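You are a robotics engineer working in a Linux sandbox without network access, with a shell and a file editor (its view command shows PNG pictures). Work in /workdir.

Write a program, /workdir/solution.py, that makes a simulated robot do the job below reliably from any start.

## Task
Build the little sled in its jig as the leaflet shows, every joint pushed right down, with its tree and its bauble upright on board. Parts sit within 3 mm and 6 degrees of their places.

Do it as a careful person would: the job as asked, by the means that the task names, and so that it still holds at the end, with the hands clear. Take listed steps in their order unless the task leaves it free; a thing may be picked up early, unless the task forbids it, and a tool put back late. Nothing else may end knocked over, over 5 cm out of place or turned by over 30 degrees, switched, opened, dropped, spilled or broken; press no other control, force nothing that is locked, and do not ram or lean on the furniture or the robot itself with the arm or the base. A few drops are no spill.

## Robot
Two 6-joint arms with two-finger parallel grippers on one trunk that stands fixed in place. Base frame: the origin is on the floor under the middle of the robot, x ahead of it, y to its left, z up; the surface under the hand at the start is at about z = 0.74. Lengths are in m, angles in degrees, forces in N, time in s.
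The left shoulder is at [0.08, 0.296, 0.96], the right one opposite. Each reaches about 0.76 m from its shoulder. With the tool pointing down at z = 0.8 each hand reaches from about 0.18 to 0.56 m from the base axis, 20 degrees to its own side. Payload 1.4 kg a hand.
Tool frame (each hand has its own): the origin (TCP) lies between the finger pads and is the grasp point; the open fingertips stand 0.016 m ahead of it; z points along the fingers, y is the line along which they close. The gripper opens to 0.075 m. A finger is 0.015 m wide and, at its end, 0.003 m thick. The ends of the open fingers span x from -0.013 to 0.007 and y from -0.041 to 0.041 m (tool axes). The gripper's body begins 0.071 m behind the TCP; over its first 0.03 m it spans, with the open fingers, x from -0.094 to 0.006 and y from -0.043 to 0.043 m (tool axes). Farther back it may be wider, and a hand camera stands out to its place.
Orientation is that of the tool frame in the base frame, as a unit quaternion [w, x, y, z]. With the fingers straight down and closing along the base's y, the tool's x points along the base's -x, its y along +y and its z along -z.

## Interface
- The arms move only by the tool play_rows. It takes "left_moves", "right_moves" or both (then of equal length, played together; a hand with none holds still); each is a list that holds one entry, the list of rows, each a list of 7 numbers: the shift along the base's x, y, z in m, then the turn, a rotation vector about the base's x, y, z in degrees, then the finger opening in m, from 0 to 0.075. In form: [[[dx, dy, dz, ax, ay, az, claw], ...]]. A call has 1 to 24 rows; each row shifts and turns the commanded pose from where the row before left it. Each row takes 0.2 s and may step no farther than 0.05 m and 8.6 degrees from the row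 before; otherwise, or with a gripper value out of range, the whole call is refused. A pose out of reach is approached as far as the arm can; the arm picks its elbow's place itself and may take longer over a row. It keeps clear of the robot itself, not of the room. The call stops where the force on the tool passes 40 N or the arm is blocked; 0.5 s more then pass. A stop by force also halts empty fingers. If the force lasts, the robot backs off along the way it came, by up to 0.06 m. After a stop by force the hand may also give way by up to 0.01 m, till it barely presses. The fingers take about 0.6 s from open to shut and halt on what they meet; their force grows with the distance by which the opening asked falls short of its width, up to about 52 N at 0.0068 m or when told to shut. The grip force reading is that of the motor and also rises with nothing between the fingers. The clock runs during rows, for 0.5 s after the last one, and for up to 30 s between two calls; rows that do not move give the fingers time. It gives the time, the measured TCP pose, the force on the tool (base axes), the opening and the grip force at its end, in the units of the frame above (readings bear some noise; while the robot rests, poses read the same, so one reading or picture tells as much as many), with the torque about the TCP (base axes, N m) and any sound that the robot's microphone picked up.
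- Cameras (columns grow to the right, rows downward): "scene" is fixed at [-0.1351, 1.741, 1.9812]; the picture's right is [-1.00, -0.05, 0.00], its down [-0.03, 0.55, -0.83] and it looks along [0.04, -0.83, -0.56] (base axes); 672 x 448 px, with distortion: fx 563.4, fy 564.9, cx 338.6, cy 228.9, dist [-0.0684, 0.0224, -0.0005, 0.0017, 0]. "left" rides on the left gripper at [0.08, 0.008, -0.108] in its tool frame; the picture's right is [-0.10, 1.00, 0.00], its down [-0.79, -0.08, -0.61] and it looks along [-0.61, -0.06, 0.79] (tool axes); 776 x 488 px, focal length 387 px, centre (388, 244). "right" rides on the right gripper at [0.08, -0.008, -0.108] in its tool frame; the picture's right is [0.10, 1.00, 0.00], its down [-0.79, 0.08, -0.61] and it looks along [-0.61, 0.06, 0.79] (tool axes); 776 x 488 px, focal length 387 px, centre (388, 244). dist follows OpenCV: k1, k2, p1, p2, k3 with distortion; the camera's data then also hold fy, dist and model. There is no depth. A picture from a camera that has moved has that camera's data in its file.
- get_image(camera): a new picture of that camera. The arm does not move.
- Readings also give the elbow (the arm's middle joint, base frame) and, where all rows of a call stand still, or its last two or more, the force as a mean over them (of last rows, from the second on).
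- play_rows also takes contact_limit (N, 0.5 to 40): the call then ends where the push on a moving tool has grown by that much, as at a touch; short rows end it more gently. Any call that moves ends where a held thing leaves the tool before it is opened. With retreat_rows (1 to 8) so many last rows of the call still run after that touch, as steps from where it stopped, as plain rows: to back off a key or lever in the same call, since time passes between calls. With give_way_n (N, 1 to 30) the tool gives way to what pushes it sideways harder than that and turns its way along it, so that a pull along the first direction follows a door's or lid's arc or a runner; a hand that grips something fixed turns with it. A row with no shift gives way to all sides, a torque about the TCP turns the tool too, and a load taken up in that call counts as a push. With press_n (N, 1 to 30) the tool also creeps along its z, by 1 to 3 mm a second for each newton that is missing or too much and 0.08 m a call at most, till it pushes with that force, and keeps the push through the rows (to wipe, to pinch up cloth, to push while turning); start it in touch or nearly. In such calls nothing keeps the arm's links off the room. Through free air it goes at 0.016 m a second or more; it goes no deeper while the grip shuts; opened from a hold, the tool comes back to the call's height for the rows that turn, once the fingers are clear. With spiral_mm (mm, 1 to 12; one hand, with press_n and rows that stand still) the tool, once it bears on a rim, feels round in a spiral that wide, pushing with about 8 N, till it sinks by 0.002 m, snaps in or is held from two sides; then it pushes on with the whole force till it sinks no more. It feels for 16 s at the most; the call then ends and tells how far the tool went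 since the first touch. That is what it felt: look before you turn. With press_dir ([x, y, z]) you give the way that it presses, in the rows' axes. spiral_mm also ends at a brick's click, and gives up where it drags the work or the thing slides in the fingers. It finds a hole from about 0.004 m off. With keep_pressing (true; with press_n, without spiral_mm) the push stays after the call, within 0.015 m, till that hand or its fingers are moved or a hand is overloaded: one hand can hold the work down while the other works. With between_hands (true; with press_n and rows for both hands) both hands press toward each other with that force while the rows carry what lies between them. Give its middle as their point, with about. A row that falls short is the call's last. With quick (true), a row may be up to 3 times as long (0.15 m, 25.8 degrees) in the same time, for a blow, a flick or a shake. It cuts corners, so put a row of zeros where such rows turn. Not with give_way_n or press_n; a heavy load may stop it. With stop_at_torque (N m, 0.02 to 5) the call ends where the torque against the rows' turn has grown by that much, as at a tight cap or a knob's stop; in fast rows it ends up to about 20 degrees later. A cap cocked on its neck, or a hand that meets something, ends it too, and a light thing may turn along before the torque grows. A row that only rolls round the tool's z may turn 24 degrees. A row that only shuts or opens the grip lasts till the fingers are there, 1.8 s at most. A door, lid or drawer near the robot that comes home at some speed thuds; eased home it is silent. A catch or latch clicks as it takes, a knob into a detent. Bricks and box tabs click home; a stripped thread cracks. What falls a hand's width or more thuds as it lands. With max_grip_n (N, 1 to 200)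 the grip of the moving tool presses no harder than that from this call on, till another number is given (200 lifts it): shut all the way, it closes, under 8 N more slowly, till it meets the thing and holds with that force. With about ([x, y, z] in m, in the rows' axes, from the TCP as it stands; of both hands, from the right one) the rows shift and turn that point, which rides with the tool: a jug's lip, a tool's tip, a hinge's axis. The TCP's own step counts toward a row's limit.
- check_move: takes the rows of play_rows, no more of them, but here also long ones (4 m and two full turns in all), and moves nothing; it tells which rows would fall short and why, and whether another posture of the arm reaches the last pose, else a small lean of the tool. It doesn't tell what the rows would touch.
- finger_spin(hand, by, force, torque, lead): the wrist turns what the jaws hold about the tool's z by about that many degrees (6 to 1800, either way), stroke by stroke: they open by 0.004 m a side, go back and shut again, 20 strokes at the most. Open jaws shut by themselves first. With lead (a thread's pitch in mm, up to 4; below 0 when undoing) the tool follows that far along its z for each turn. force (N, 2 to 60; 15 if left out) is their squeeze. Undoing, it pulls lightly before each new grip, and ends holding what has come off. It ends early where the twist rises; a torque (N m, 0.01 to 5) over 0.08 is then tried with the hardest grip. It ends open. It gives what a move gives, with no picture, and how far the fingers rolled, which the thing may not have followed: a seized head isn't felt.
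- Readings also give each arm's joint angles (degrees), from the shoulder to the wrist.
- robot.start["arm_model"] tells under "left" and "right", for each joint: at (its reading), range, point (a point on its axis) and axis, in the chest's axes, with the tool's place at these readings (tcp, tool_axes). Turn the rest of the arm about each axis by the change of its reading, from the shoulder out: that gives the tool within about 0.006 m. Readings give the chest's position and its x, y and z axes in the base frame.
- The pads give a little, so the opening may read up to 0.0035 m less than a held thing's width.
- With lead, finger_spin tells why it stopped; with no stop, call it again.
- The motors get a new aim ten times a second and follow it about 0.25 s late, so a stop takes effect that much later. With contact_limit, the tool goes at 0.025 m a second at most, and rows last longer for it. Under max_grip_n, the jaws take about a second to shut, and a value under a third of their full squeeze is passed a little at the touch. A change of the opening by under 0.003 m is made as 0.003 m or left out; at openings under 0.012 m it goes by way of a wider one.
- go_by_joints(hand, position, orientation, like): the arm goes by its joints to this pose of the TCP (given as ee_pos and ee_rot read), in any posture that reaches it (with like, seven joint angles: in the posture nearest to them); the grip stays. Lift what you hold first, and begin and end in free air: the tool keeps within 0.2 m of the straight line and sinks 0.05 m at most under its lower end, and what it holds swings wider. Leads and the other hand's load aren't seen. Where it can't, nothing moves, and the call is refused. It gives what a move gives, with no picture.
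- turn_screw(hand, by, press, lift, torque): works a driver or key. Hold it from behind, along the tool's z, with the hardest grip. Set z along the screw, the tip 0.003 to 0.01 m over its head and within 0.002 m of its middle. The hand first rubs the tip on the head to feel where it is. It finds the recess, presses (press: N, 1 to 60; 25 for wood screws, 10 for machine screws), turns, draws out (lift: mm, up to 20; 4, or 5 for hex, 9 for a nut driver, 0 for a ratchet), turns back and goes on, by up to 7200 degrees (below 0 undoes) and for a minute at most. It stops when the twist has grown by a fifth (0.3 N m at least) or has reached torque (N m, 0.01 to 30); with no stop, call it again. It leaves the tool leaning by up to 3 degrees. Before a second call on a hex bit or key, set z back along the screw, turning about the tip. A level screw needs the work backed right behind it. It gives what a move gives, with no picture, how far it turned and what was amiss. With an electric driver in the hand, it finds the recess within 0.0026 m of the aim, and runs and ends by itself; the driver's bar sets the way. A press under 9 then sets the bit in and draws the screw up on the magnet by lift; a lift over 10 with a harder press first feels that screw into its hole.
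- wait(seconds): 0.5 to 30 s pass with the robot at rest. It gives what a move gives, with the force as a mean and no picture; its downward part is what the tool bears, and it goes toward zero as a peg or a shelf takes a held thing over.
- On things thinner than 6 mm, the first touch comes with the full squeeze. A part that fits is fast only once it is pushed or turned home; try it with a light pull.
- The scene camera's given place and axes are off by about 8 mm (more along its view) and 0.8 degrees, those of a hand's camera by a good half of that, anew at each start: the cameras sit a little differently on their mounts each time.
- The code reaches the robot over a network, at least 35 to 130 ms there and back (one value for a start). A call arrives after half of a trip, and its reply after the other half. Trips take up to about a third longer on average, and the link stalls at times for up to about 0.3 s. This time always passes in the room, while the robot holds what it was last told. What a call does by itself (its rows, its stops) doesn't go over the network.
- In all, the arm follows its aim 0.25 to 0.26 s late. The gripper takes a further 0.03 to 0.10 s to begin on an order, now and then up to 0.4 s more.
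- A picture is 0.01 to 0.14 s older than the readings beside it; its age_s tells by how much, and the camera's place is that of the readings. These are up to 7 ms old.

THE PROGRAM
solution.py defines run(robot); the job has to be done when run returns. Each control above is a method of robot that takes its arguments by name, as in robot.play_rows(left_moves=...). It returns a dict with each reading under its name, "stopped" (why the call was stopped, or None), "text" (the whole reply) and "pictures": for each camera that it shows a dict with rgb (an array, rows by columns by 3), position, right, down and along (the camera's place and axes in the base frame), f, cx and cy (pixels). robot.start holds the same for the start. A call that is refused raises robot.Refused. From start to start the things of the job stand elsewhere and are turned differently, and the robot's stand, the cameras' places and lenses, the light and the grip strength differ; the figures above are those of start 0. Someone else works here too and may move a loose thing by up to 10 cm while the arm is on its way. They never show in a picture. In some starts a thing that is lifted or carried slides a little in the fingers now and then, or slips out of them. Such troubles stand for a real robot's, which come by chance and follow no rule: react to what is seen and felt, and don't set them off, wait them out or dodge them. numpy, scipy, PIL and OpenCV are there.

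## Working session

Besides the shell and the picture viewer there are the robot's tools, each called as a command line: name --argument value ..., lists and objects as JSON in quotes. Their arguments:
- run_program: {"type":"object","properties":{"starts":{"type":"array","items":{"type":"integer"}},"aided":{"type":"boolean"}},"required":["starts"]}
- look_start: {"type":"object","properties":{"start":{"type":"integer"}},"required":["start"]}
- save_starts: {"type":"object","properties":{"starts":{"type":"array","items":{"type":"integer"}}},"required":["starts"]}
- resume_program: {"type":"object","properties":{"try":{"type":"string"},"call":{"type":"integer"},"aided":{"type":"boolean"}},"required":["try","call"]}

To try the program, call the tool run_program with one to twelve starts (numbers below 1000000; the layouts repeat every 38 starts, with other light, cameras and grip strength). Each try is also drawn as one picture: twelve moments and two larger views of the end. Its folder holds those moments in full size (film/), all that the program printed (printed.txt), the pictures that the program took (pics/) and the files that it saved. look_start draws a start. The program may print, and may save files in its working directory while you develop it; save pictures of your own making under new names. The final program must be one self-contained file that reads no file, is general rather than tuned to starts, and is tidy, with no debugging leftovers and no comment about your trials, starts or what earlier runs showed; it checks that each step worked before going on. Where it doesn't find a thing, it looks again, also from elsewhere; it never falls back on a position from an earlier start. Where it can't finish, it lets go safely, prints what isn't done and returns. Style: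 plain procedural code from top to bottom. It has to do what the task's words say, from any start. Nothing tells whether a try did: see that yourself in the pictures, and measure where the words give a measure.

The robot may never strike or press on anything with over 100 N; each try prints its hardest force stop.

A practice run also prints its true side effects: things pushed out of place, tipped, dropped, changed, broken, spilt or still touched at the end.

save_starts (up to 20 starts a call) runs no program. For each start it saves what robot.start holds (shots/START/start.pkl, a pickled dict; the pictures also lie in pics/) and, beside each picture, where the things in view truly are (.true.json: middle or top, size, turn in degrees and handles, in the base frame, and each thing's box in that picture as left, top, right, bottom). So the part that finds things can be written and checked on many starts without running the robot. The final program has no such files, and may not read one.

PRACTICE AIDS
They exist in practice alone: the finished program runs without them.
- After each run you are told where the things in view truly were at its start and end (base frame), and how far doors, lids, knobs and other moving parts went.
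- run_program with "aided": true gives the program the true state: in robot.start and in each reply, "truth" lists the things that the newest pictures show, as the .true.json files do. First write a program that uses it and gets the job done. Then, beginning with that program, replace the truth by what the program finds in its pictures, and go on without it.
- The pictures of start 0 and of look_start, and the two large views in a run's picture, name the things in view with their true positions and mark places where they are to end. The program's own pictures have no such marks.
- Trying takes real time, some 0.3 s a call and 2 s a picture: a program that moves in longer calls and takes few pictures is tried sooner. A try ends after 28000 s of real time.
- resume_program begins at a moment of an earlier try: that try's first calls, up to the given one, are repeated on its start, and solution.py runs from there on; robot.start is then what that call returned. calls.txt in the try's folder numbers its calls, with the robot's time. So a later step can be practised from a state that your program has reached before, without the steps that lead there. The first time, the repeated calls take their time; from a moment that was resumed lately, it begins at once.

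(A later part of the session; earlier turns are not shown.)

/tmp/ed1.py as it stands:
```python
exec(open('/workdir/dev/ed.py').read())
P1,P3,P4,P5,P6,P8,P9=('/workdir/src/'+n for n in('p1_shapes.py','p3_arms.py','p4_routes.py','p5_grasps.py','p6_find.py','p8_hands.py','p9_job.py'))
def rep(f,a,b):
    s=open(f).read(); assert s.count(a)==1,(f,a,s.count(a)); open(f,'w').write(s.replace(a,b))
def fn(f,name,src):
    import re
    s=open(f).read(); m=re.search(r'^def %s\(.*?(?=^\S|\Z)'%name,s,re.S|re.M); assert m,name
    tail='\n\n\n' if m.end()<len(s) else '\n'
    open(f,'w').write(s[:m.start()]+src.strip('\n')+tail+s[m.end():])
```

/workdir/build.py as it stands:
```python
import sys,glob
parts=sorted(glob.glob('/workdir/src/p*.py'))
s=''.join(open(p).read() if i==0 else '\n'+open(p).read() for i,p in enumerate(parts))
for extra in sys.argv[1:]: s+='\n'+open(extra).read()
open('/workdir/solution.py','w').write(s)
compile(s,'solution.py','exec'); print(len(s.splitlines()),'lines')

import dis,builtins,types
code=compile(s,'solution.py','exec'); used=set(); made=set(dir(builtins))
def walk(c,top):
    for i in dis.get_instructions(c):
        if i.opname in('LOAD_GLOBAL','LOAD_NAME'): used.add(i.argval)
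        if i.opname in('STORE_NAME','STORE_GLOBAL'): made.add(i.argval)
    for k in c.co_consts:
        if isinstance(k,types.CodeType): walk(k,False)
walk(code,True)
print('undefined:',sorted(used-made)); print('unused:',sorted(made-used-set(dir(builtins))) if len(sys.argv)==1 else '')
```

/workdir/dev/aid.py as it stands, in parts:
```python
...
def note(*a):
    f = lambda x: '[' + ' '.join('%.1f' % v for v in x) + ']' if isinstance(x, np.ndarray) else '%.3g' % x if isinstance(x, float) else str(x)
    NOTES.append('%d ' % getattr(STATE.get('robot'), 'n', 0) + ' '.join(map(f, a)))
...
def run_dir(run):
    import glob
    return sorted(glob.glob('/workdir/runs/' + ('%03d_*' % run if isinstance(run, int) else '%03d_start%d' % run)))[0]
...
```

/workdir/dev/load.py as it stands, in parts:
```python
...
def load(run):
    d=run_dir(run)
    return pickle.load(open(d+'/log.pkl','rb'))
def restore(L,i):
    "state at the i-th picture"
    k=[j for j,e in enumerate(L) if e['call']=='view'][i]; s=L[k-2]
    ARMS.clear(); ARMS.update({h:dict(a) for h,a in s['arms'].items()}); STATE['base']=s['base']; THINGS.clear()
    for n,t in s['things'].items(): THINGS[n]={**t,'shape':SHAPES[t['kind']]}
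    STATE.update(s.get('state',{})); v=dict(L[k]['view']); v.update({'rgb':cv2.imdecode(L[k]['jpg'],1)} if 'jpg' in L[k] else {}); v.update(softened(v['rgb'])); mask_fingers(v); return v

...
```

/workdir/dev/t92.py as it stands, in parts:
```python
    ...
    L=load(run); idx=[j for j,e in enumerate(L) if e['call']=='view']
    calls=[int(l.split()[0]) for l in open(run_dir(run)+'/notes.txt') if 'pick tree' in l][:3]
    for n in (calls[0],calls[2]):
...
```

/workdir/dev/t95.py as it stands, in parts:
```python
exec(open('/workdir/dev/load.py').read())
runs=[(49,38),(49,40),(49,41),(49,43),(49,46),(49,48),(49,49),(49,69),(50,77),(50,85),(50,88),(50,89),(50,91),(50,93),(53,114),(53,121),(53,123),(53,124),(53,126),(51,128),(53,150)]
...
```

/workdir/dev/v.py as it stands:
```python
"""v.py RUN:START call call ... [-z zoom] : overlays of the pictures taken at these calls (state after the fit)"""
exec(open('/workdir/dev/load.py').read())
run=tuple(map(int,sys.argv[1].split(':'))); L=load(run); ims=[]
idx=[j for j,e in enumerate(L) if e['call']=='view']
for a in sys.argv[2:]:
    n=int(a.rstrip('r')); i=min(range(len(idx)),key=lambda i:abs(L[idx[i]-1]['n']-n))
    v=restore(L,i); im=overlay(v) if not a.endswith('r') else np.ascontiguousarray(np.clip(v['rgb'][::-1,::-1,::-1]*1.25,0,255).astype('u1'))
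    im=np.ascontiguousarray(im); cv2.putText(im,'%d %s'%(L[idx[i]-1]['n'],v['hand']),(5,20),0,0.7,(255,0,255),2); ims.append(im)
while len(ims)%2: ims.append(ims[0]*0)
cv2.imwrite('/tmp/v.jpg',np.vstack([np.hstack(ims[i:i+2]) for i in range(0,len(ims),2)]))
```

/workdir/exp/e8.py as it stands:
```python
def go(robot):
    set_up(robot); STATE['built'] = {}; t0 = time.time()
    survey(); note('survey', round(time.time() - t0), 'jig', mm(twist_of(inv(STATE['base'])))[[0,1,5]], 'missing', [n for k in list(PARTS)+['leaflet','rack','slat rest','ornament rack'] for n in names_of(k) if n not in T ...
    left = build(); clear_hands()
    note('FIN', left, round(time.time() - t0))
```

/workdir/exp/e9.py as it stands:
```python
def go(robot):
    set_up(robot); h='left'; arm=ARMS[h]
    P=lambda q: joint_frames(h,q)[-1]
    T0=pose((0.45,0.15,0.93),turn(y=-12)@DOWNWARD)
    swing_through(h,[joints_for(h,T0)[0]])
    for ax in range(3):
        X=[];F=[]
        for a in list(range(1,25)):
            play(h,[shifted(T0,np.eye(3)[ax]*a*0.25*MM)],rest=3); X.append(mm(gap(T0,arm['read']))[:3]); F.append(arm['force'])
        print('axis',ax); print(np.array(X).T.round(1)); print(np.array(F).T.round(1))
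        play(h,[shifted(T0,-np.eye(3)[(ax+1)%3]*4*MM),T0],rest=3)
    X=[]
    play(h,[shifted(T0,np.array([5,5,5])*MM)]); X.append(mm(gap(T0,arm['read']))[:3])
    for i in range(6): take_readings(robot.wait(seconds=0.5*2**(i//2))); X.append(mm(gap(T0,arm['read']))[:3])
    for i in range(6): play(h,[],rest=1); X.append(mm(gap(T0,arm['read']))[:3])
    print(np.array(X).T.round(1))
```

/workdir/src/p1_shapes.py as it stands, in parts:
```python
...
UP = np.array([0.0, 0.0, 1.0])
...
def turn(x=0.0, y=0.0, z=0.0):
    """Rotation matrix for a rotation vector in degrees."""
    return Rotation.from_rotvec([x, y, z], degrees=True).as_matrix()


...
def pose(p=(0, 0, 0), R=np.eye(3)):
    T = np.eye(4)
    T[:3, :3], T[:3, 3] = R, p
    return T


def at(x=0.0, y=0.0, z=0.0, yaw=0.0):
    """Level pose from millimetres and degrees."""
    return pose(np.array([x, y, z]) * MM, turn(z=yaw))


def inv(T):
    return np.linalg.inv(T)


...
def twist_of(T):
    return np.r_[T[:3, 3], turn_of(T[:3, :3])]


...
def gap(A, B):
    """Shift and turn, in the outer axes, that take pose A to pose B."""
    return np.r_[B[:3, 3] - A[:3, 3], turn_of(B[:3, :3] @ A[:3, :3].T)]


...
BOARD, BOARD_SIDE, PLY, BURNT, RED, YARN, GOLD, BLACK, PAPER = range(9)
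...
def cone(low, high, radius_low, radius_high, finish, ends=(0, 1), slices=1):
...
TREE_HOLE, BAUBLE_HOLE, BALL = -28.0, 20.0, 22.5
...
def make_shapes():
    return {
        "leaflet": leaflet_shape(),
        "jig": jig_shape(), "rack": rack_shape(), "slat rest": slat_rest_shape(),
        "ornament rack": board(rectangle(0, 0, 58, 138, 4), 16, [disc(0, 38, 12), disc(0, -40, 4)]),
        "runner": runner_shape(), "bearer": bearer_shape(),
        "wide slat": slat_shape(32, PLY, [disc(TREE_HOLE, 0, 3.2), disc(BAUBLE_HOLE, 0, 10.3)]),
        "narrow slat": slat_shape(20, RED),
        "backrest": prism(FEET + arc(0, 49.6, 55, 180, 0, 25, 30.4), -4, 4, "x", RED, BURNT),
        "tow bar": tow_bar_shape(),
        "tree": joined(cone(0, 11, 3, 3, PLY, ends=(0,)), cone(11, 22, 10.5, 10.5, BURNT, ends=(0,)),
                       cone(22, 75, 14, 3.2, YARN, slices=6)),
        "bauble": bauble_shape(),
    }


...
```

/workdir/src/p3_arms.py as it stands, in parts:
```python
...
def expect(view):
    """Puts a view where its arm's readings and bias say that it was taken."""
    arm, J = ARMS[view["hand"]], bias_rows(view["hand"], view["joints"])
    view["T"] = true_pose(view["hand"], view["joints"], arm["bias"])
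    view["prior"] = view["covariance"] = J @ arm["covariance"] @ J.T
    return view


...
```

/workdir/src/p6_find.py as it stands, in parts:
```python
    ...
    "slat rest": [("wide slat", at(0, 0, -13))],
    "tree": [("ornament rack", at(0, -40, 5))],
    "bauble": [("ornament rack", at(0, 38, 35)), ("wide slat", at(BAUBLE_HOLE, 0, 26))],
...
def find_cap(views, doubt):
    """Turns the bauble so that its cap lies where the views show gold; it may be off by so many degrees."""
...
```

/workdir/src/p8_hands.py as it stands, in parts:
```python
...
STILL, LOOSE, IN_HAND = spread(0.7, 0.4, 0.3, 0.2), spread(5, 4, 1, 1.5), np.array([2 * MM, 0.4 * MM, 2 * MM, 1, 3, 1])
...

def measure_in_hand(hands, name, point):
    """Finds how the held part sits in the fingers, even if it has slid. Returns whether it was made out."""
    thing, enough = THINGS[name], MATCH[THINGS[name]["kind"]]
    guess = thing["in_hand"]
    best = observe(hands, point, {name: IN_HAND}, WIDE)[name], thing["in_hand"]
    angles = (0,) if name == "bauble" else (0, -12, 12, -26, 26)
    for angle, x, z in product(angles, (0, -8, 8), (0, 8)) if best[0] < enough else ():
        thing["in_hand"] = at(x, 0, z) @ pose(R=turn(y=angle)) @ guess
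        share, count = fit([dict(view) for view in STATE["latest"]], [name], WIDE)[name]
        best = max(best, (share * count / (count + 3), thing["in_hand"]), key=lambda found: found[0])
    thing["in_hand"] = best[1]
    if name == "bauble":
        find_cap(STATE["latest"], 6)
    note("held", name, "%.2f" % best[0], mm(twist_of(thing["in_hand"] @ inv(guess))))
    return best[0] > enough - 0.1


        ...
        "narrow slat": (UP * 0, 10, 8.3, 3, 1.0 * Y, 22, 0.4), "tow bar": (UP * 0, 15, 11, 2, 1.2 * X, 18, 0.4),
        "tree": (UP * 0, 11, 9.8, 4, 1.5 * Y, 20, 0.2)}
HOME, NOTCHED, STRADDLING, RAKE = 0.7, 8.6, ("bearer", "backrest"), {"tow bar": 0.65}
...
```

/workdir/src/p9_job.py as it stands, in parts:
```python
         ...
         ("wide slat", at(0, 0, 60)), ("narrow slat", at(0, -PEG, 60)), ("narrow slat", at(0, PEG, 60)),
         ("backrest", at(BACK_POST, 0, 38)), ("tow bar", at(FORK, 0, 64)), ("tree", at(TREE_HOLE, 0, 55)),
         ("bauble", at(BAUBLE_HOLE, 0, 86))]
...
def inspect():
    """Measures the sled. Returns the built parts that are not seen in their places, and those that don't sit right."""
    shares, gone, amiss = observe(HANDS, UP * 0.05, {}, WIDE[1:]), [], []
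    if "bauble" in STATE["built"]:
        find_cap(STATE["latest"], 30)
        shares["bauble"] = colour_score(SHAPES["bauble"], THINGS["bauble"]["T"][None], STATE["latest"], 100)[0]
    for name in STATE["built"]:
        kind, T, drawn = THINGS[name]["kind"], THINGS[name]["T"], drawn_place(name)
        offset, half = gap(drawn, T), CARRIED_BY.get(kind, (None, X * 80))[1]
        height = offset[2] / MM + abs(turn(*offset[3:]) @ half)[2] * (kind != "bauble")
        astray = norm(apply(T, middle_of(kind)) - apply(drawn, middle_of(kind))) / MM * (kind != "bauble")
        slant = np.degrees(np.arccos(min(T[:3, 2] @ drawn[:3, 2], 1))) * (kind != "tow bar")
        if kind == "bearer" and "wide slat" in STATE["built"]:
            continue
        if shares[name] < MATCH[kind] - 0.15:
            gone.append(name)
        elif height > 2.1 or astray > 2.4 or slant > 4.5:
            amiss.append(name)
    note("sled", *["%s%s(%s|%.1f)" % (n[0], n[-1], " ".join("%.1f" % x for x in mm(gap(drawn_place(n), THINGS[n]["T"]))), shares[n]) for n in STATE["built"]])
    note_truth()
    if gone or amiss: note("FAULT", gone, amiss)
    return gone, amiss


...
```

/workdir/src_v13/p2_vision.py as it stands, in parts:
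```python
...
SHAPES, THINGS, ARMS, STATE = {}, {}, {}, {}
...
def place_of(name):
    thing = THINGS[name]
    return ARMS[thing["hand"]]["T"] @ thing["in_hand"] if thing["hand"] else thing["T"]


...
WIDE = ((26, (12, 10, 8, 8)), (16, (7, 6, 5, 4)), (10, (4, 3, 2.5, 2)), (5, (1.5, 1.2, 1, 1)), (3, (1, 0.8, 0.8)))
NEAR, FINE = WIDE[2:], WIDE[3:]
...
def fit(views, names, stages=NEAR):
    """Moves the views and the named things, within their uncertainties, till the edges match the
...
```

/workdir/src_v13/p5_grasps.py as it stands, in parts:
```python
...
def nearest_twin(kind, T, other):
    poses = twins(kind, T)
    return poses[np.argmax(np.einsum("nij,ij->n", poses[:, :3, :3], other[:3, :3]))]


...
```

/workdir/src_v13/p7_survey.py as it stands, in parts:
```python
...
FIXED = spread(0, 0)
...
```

```bash
cd /workdir && cat /tmp/c.py; python3 /tmp/c.py 054_start114 720 980 tow | awk 'NR%3==0' | cut -c1-60 | head -50; python3 /tmp/c.py 054_start123 212 228 bearer | cut -c1-120; python3 dev/v.py 54:123 215 219 228
```

```text
import pickle,sys
run,a,b,nm=sys.argv[1],int(sys.argv[2]),int(sys.argv[3]),sys.argv[4]
L=pickle.load(open('runs/%s/log.pkl'%run,'rb'))
last=None
for e in L:
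    if e.get('n') and a<=e['n']<=b:
        t=e['r'].get('truth')
        if t:
            s=' '.join('(%d %d %d|%s %s)'%(*[round(1000*v) for v in x['centre']],x.get('tilt'),x.get('yaw')) for x in (t['things'] if isinstance(t,dict) else t) if nm in x['name'])
            if s!=last: print(e['n'],s, e['r'].get('right_ee_pos'), e['r'].get('right_width'))
            last=s
737 (310 152 791|0 -49.0) [0.2955, -0.4206, 0.9988] 0.0227
742 (404 131 822|6 -90.0) [0.1905, -0.0142, 1.0219] 0.0227
747 (404 132 817|6 -90.0) [0.1905, -0.0143, 1.0219] 0.0227
759 (404 130 813|6 -90.0) [0.1904, -0.0143, 1.0218] 0.0227
771 (405 129 805|6 -90.0) [0.1904, -0.0144, 1.0218] 0.0227
841 (404 129 804|7 -90.0) [0.4822, 0.128, 0.8393] 0.0259
212 (522 80 794|0 90.0) (465 166 756|0 -178.0) [0.3449, -0.0941, 1.0004] 0.0121
```

View /tmp/v.jpg

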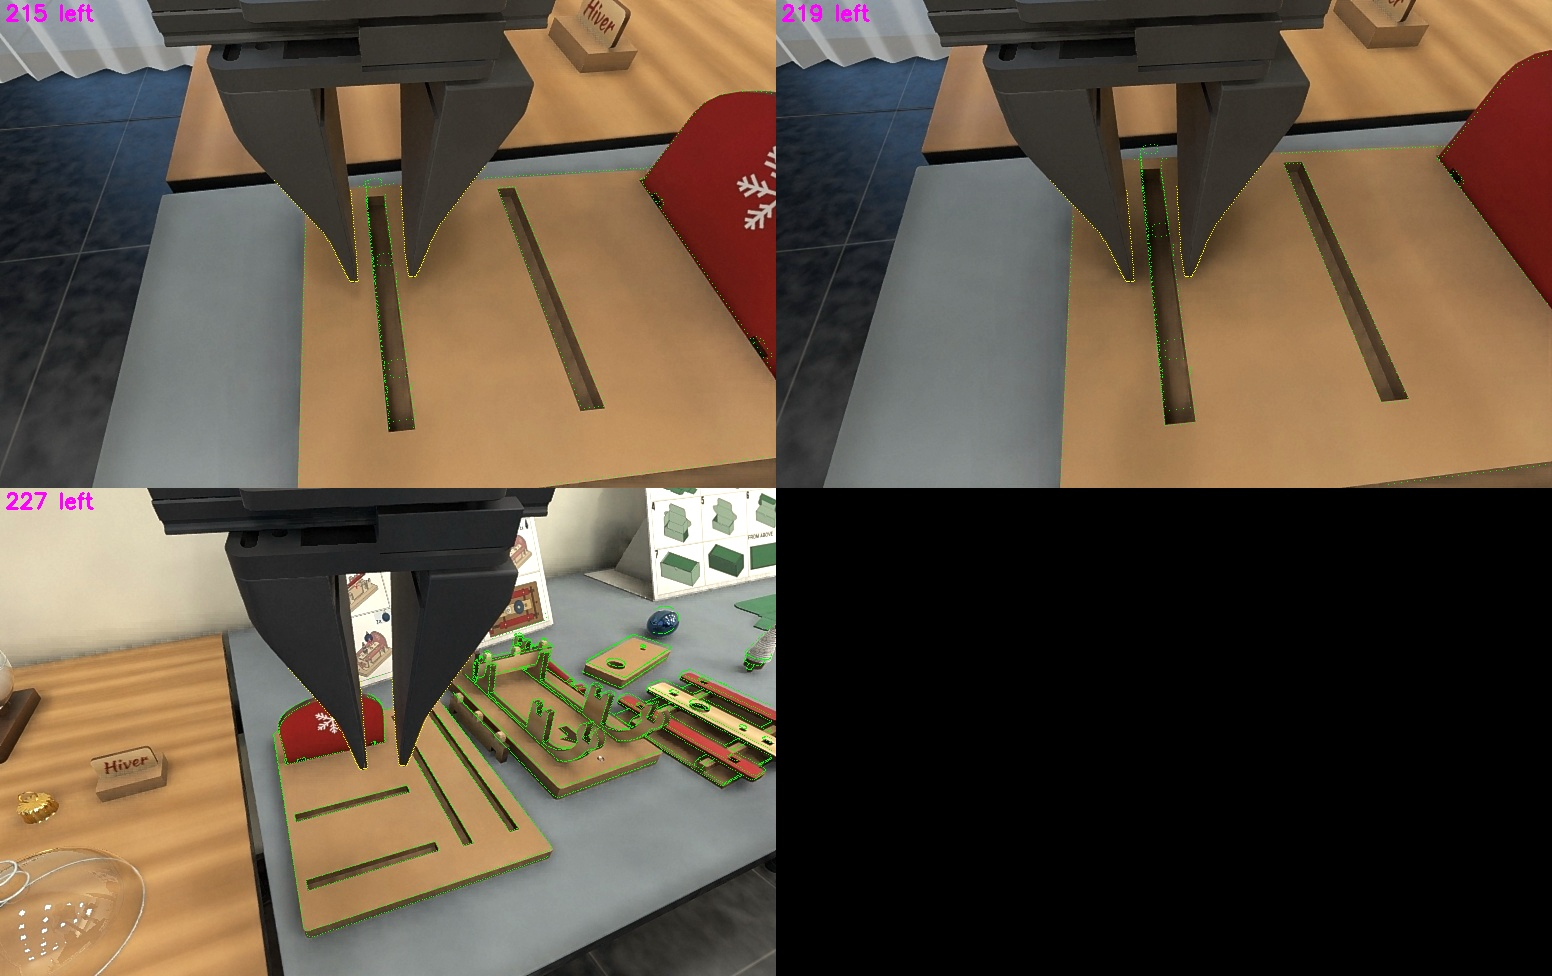

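```bash
cd /workdir && grep "guess bearer" runs/05[0-4]_*/notes.txt | awk -F: '{split($2,a," "); if (a[1]<40) printf "%s %s|", substr($1,6,14), a[5]}'; echo; cat > dev/t96.py <<'EOF'
exec(open('/workdir/dev/load.py').read())
for run in [(54,114),(54,150),(54,124),(54,123),(54,153),(54,158)]:
    L=load(run); idx=[j for j,e in enumerate(L) if e['call']=='view']; ns=[L[j-1]['n'] for j in idx]
    n=[int(l.split()[0]) for l in open(run_dir(run)+'/notes.txt') if 'over tow' in l][-1]
    tr=[x for e in L if e.get('n')==n for x in (e['r']['truth']['things'] if isinstance(e['r']['truth'],dict) else e['r']['truth']) if 'tow' in x['name']]
    out=[]
    for roll in (-8,0,8):
        vs=[restore(L,ns.index(n)-1)]; vs.append(restore(L,ns.index(n)))
        for v in vs: v['joints']=ARMS[v['hand']]['joints']; expect(v)
        t=THINGS['tow bar']; names=[k for k in THINGS if k in STATE['built'] or k in('jig','tow bar')]
        for k in names: THINGS[k]['sd']=FIXED if k=='jig' else STILL
        T=place_of('tow bar'); t['in_hand']=inv(ARMS[t['hand']]['T'])@pose(T[:3,3],turn(y=roll)@T[:3,:3])
        t['sd']=IN_HAND*(1,2,1,5,1,1)
        for i in range(2):
            r=fit(vs,names,WIDE[i*2:])['tow bar']
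            T=[v for v in vs if v['hand']==t['hand']][0]['T']@t['in_hand']
            out.append('%.1f/%.2f'%(gap(nearest_twin('tow bar',at(),T),T)[4],r[0]))
        out.append('|')
    print(run,[v['hand'] for v in vs],tr and tr[0].get('tilt'),*out)
EOF
python3 dev/t96.py
```

```text
050_start77/no 1.28|050_start77/no 1.25|050_start85/no 1.07|050_start85/no 1.02|050_start88/no 1.3|050_start88/no 1.17|050_start89/no 1.28|050_start89/no 1.19|050_start91/no 1.26|050_start91/no 0.832|050_start91/no 1.1|050_start93/no 1.27|050_start93/no 1.21|051_start114/n 1.26|051_start114/n 1.16|051_start121/n 1.27|051_start121/n 1.23|051_start123/n 1.16|051_start123/n 1.06|051_start124/n 1.19|051_start124/n 1.14|051_start126/n 1.28|051_start126/n 1.18|051_start128/n 1.21|051_start128/n 1.16|051_start150/n 1.18|051_start150/n 1.16|053_start114/n 1.28|053_start114/n 1.15|053_start121/n 1.26|053_start121/n 1.23|053_start123/n 1.16|053_start123/n 1.03|053_start124/n 1.17|053_start124/n 1.14|053_start126/n 1.28|053_start126/n 1.19|053_start150/n 1.17|053_start150/n 1.16|054_start114/n 1.27|054_start114/n 1.16|054_start123/n 1.18|054_start123/n 0.85|054_start123/n 0.821|054_start124/n 1.18|054_start124/n 1.14|054_start150/n 1.18|054_start150/n 1.16|054_start153/n 1.28|054_start153/n 1.28|054_start158/n 1.22|054_start158/n 1.18|
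(54, 114) ['left', 'right'] 6 -5.6/0.74 -5.1/0.76 | -0.4/0.75 -0.6/0.76 | 5.7/0.75 4.9/0.75 |
(54, 150) ['left', 'right'] 1 -7.7/0.88 -7.3/0.88 | -0.3/0.91 -0.4/0.91 | 7.9/0.89 7.3/0.89 |
(54, 124) ['left', 'right'] 0 -6.8/0.69 -5.4/0.71 | 0.2/0.72 0.3/0.73 | 6.9/0.71 5.6/0.69 |
(54, 123) ['left', 'right'] 2 -6.3/0.73 -4.4/0.73 | 1.6/0.77 2.1/0.78 | 6.4/0.77 6.0/0.78 |
(54, 153) ['left', 'right'] 1 -4.2/0.76 -0.9/0.80 | -0.2/0.80 -0.2/0.81 | 3.7/0.79 1.8/0.79 |
(54, 158) ['left', 'right'] 2 -7.1/0.79 -6.7/0.79 | 0.1/0.81 0.0/0.81 | 5.6/0.74 3.3/0.76 |
```

```bash
cd /workdir && python3 - <<'EOF'
s=open('dev/t96.py').read()
s=s.replace("(1,2,1,5,1,1)","(1,3,1,15,1,1)").replace("for i in range(2):","for i in range(6):").replace("WIDE[i*2:]","FINE").replace("            out.append('%.1f","            if i in(0,2,5): out.append('%.1f")
open('dev/t97.py','w').write(s)
EOF
python3 dev/t97.py; python3 dev/v.py 54:114 744 745; python3 dev/n.py 54 150 560 800 150 | cut -c1-125 | grep -v "pick\|width" | awk 'NR%3==0 || /FAULT|poke left|true/'
```

```text
(54, 114) ['left', 'right'] 6 -5.5/0.77 -5.0/0.77 -5.0/0.77 | -2.4/0.76 -5.0/0.77 -4.8/0.78 | 5.9/0.75 4.0/0.75 3.2/0.76 |
(54, 150) ['left', 'right'] 1 -7.6/0.88 -7.0/0.88 -6.4/0.89 | -0.2/0.91 -0.5/0.91 -0.8/0.91 | 7.7/0.88 7.0/0.88 6.2/0.88 |
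(54, 124) ['left', 'right'] 0 -6.2/0.70 -4.7/0.70 -4.5/0.71 | 0.3/0.74 0.4/0.73 0.4/0.74 | 7.0/0.71 1.3/0.73 0.5/0.73 |
(54, 123) ['left', 'right'] 2 -6.4/0.75 -3.8/0.77 0.1/0.79 | 1.1/0.78 2.0/0.80 2.5/0.80 | 6.3/0.78 5.5/0.79 5.2/0.79 |
(54, 153) ['left', 'right'] 1 -8.8/0.74 -9.6/0.75 -9.7/0.74 | 0.6/0.80 0.7/0.80 0.7/0.81 | 3.0/0.79 0.8/0.80 0.7/0.81 |
(54, 158) ['left', 'right'] 2 -6.8/0.79 -6.3/0.79 -6.3/0.79 | 0.1/0.81 0.1/0.81 0.1/0.82 | 3.3/0.78 0.1/0.81 0.1/0.82 |
564 drive [-0.7 -1.6 -26.0] 1 [0.1 0.6 11.2] [1.2 -0.0 -0.5] [-0.0 0.6 0.3] [0.2 0.9 0.9] [0.0 0.6 -0.1] 0.89
570 backrest poke left 35 2.53 0
590 poke [0.0 0.0 2.5] [-2.2 2.2 11.0] [0.5 -14.8 -1.0] [-0.2 2.4 0.7] [0.1 2.6 2.4] [-0.4 2.3 -0.1] 0.87 [0.4 -0.9 1.7]
599 poke [1.9 -0.3 5.8] [-0.8 2.7 10.7] [0.4 -12.9 -0.9] [0.9 3.2 0.8] [1.1 3.6 3.1] [0.6 2.7 -0.1] 0.88 [0.6 -0.9 1.5]
608 poke [2.5 -0.8 10.1] [1.0 3.2 9.5] [0.8 5.9 -0.8] [1.0 3.5 0.6] [1.1 4.0 2.8] [0.8 2.9 -0.2] 0.91 [0.4 -0.6 1.6]
617 poke [-1.8 -1.1 10.1] [0.3 3.0 9.2] [1.1 3.9 -1.0] [0.8 3.3 0.9] [1.7 5.8 1.8] [0.7 3.1 -0.3] 0.92 [0.1 -0.8 1.7]
626 poke [0.1 -3.4 12.7] [-0.1 3.1 7.8] [-0.3 -4.2 -0.8] [0.8 3.4 1.0] [1.8 6.1 2.2] [0.6 2.8 0.1] 0.91 [0.3 -0.9 1.5]
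635 poke [1.6 -5.1 19.1] [0.3 2.6 7.4] [0.4 -1.2 -0.7] [0.8 3.0 1.0] [1.9 5.9 1.7] [0.7 2.4 0.2] 0.90 [0.1 -1.0 1.5]
644 poke [1.3 -5.6 23.0] [0.5 1.9 1.1] [1.6 1.1 -0.4] [0.1 2.1 2.1] [1.5 5.5 1.6] [0.2 1.9 1.7] 0.91 [0.1 -1.0 1.5]
653 poke [-0.2 -7.8 26.0] [1.0 3.5 -2.1] [0.1 -1.1 -0.4] [0.5 4.4 1.6] [0.7 5.0 4.1] [0.1 3.6 1.1] 0.88 [0.1 -0.9 1.4]
662 backrest poke left 35 2.49 25
682 down [0.6 0.2 2.1 -0.1 -0.4 -0.0] 4
690 poke [0.2 -1.0 4.0] [0.4 2.2 -0.9] [0.5 -1.6 -0.4] [0.1 3.2 1.9] [1.1 6.7 2.5] [-0.0 2.9 1.4] 0.89 [0.6 25.4 -1.4]
699 poke [0.6 -2.1 10.1] [0.4 1.8 -0.5] [1.1 -1.4 -0.4] [0.3 2.3 1.2] [1.7 5.5 1.3] [0.2 2.0 1.4] 0.91 [0.5 25.4 -1.3]
708 poke [0.9 -3.2 19.1] [0.5 1.6 -0.4] [1.1 -1.1 -0.4] [0.3 2.0 1.1] [1.1 5.3 1.2] [0.2 1.7 1.5] 0.91 [0.4 25.4 -1.4]
717 poke [0.2 -4.3 26.0] [0.6 1.2 -1.4] [0.2 0.2 -0.2] [0.4 0.8 0.7] [0.4 1.1 1.0] [0.3 0.7 1.3] 0.92 [0.3 25.2 -1.8]
729 backrest poke left 35 2.51 18.1
746 poke [0.0 -0.2 2.5] [0.6 1.2 -1.3] [-0.3 -0.7 -0.1] [0.1 0.8 1.0] [0.1 1.1 1.2] [0.0 0.6 1.5] 0.88 [0.7 17.3 0.3]
755 poke [0.1 -0.9 7.8] [0.7 1.1 -1.4] [-0.3 -0.7 -0.1] [0.1 0.7 0.9] [0.2 1.1 1.2] [0.1 0.5 1.5] 0.88 [0.7 17.3 -0.0]
764 poke [-0.2 -1.6 15.7] [0.6 1.1 -1.4] [-0.2 0.2 -0.1] [0.2 0.6 1.0] [0.2 1.0 1.1] [0.2 0.5 1.6] 0.89 [0.6 17.2 -0.1]
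773 poke [-0.8 -2.6 26.0] [0.5 1.0 -1.5] [-0.2 0.1 -0.1] [0.1 0.6 0.9] [0.2 1.0 1.1] [0.1 0.4 1.6] 0.89 [0.6 17.2 -0.2]
786 sled r2(-0.1 0.0 -0.3 -2.0 -0.2 0.1|0.9) r1(-0.6 0.1 -0.1 0.7 0.3 -0.0|0.8) b1(0.2 0.9 0.0 0.6 0.1 -0.5|0.7) b2(-0.6 1.3 
786 true rr(-0.1 0.0 0.4|0) rr(-0.1 -0.0 0.4|1) br(-0.5 1.0 0.0|1) br(-0.5 0.0 2.0|3) bt(-1.5 0.0 -0.0|2) nt(0.0 -0.0 2.0|1) 
786 FAULT [] ['narrow slat 2']
792 sled r2(-0.1 0.0 -0.3 -1.1 0.0 0.0|0.9) r1(-0.5 0.2 -0.3 -0.5 0.1 -0.0|0.8) b1(0.4 0.3 0.7 1.4 -0.0 -0.5|0.8) b2(-0.6 0.8
792 true rr(-0.1 0.0 0.4|0) rr(-0.1 -0.0 0.4|1) br(-0.5 1.0 0.0|1) br(-0.5 0.0 2.0|3) bt(-1.5 0.0 -0.0|2) nt(0.0 -0.0 2.0|1) 
792 FAULT [] ['wide slat', 'narrow slat 2', 'narrow slat 1']
792 wide slat again ('left', '2.2')
```

View /tmp/v.jpg

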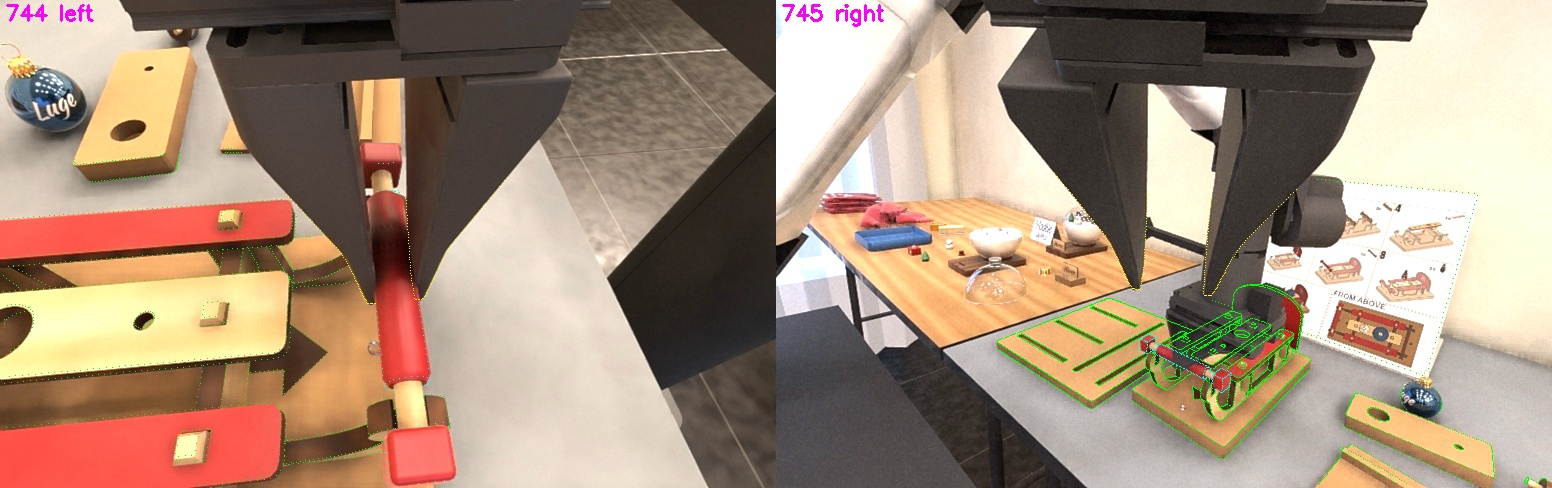

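```bash
cd /workdir && cat > /tmp/e4.py <<'EOF'
exec(open('/tmp/ed1.py').read())
rep(P1,'cone(0, 11, 3, 3, PLY, ends=(0,)), cone(11, 22,','cone(0, 10, 3, 3, PLY, ends=(0,)), cone(10, 22,')
rep(P9,'at(TREE_HOLE, 0, 55)','at(TREE_HOLE, 0, 56)')
rep(P6,'at(0, -40, 5)','at(0, -40, 6)')
rep(P8,'"tree": (UP * 0, 11, 9.8,','"tree": (UP * 0, 10, 8.8,')
rep(P9,'slant > 4.5:','slant > (3.7 if kind == "bauble" else 4.5):')
rep(P8,'''    if name == "bauble":
        find_cap(STATE["latest"], 6)
    note("held"''','''    if name == "bauble":
        find_cap(STATE["latest"], 6)
    if name == "tow bar":
        find_roll(name)
    note("held"''')
rep(P8,'def measure_in_hand(','''def find_roll(name):
    """Finds by its square ends how far the held bar has rolled between the fingers."""
    thing, unrolled = THINGS[name], THINGS[name]["in_hand"]
    thing["sd"], views = IN_HAND * (1, 3, 1, 15, 1, 1), [dict(view) for view in STATE["latest"]]
    for _ in range(4):
        fit(views, [name], FINE)
    thing["in_hand"] = unrolled @ pose(R=turn(y=twist_of(inv(unrolled) @ thing["in_hand"])[4]))


def measure_in_hand(''')
EOF
python3 /tmp/e4.py; python3 build.py dev/aid.py exp/e8.py; python3 -c "print([152+l for l in (15,16,17,18,19,20,21,22)])"
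```

```text
2454 lines
undefined: []
unused: 
[167, 168, 169, 170, 171, 172, 173, 174]
```

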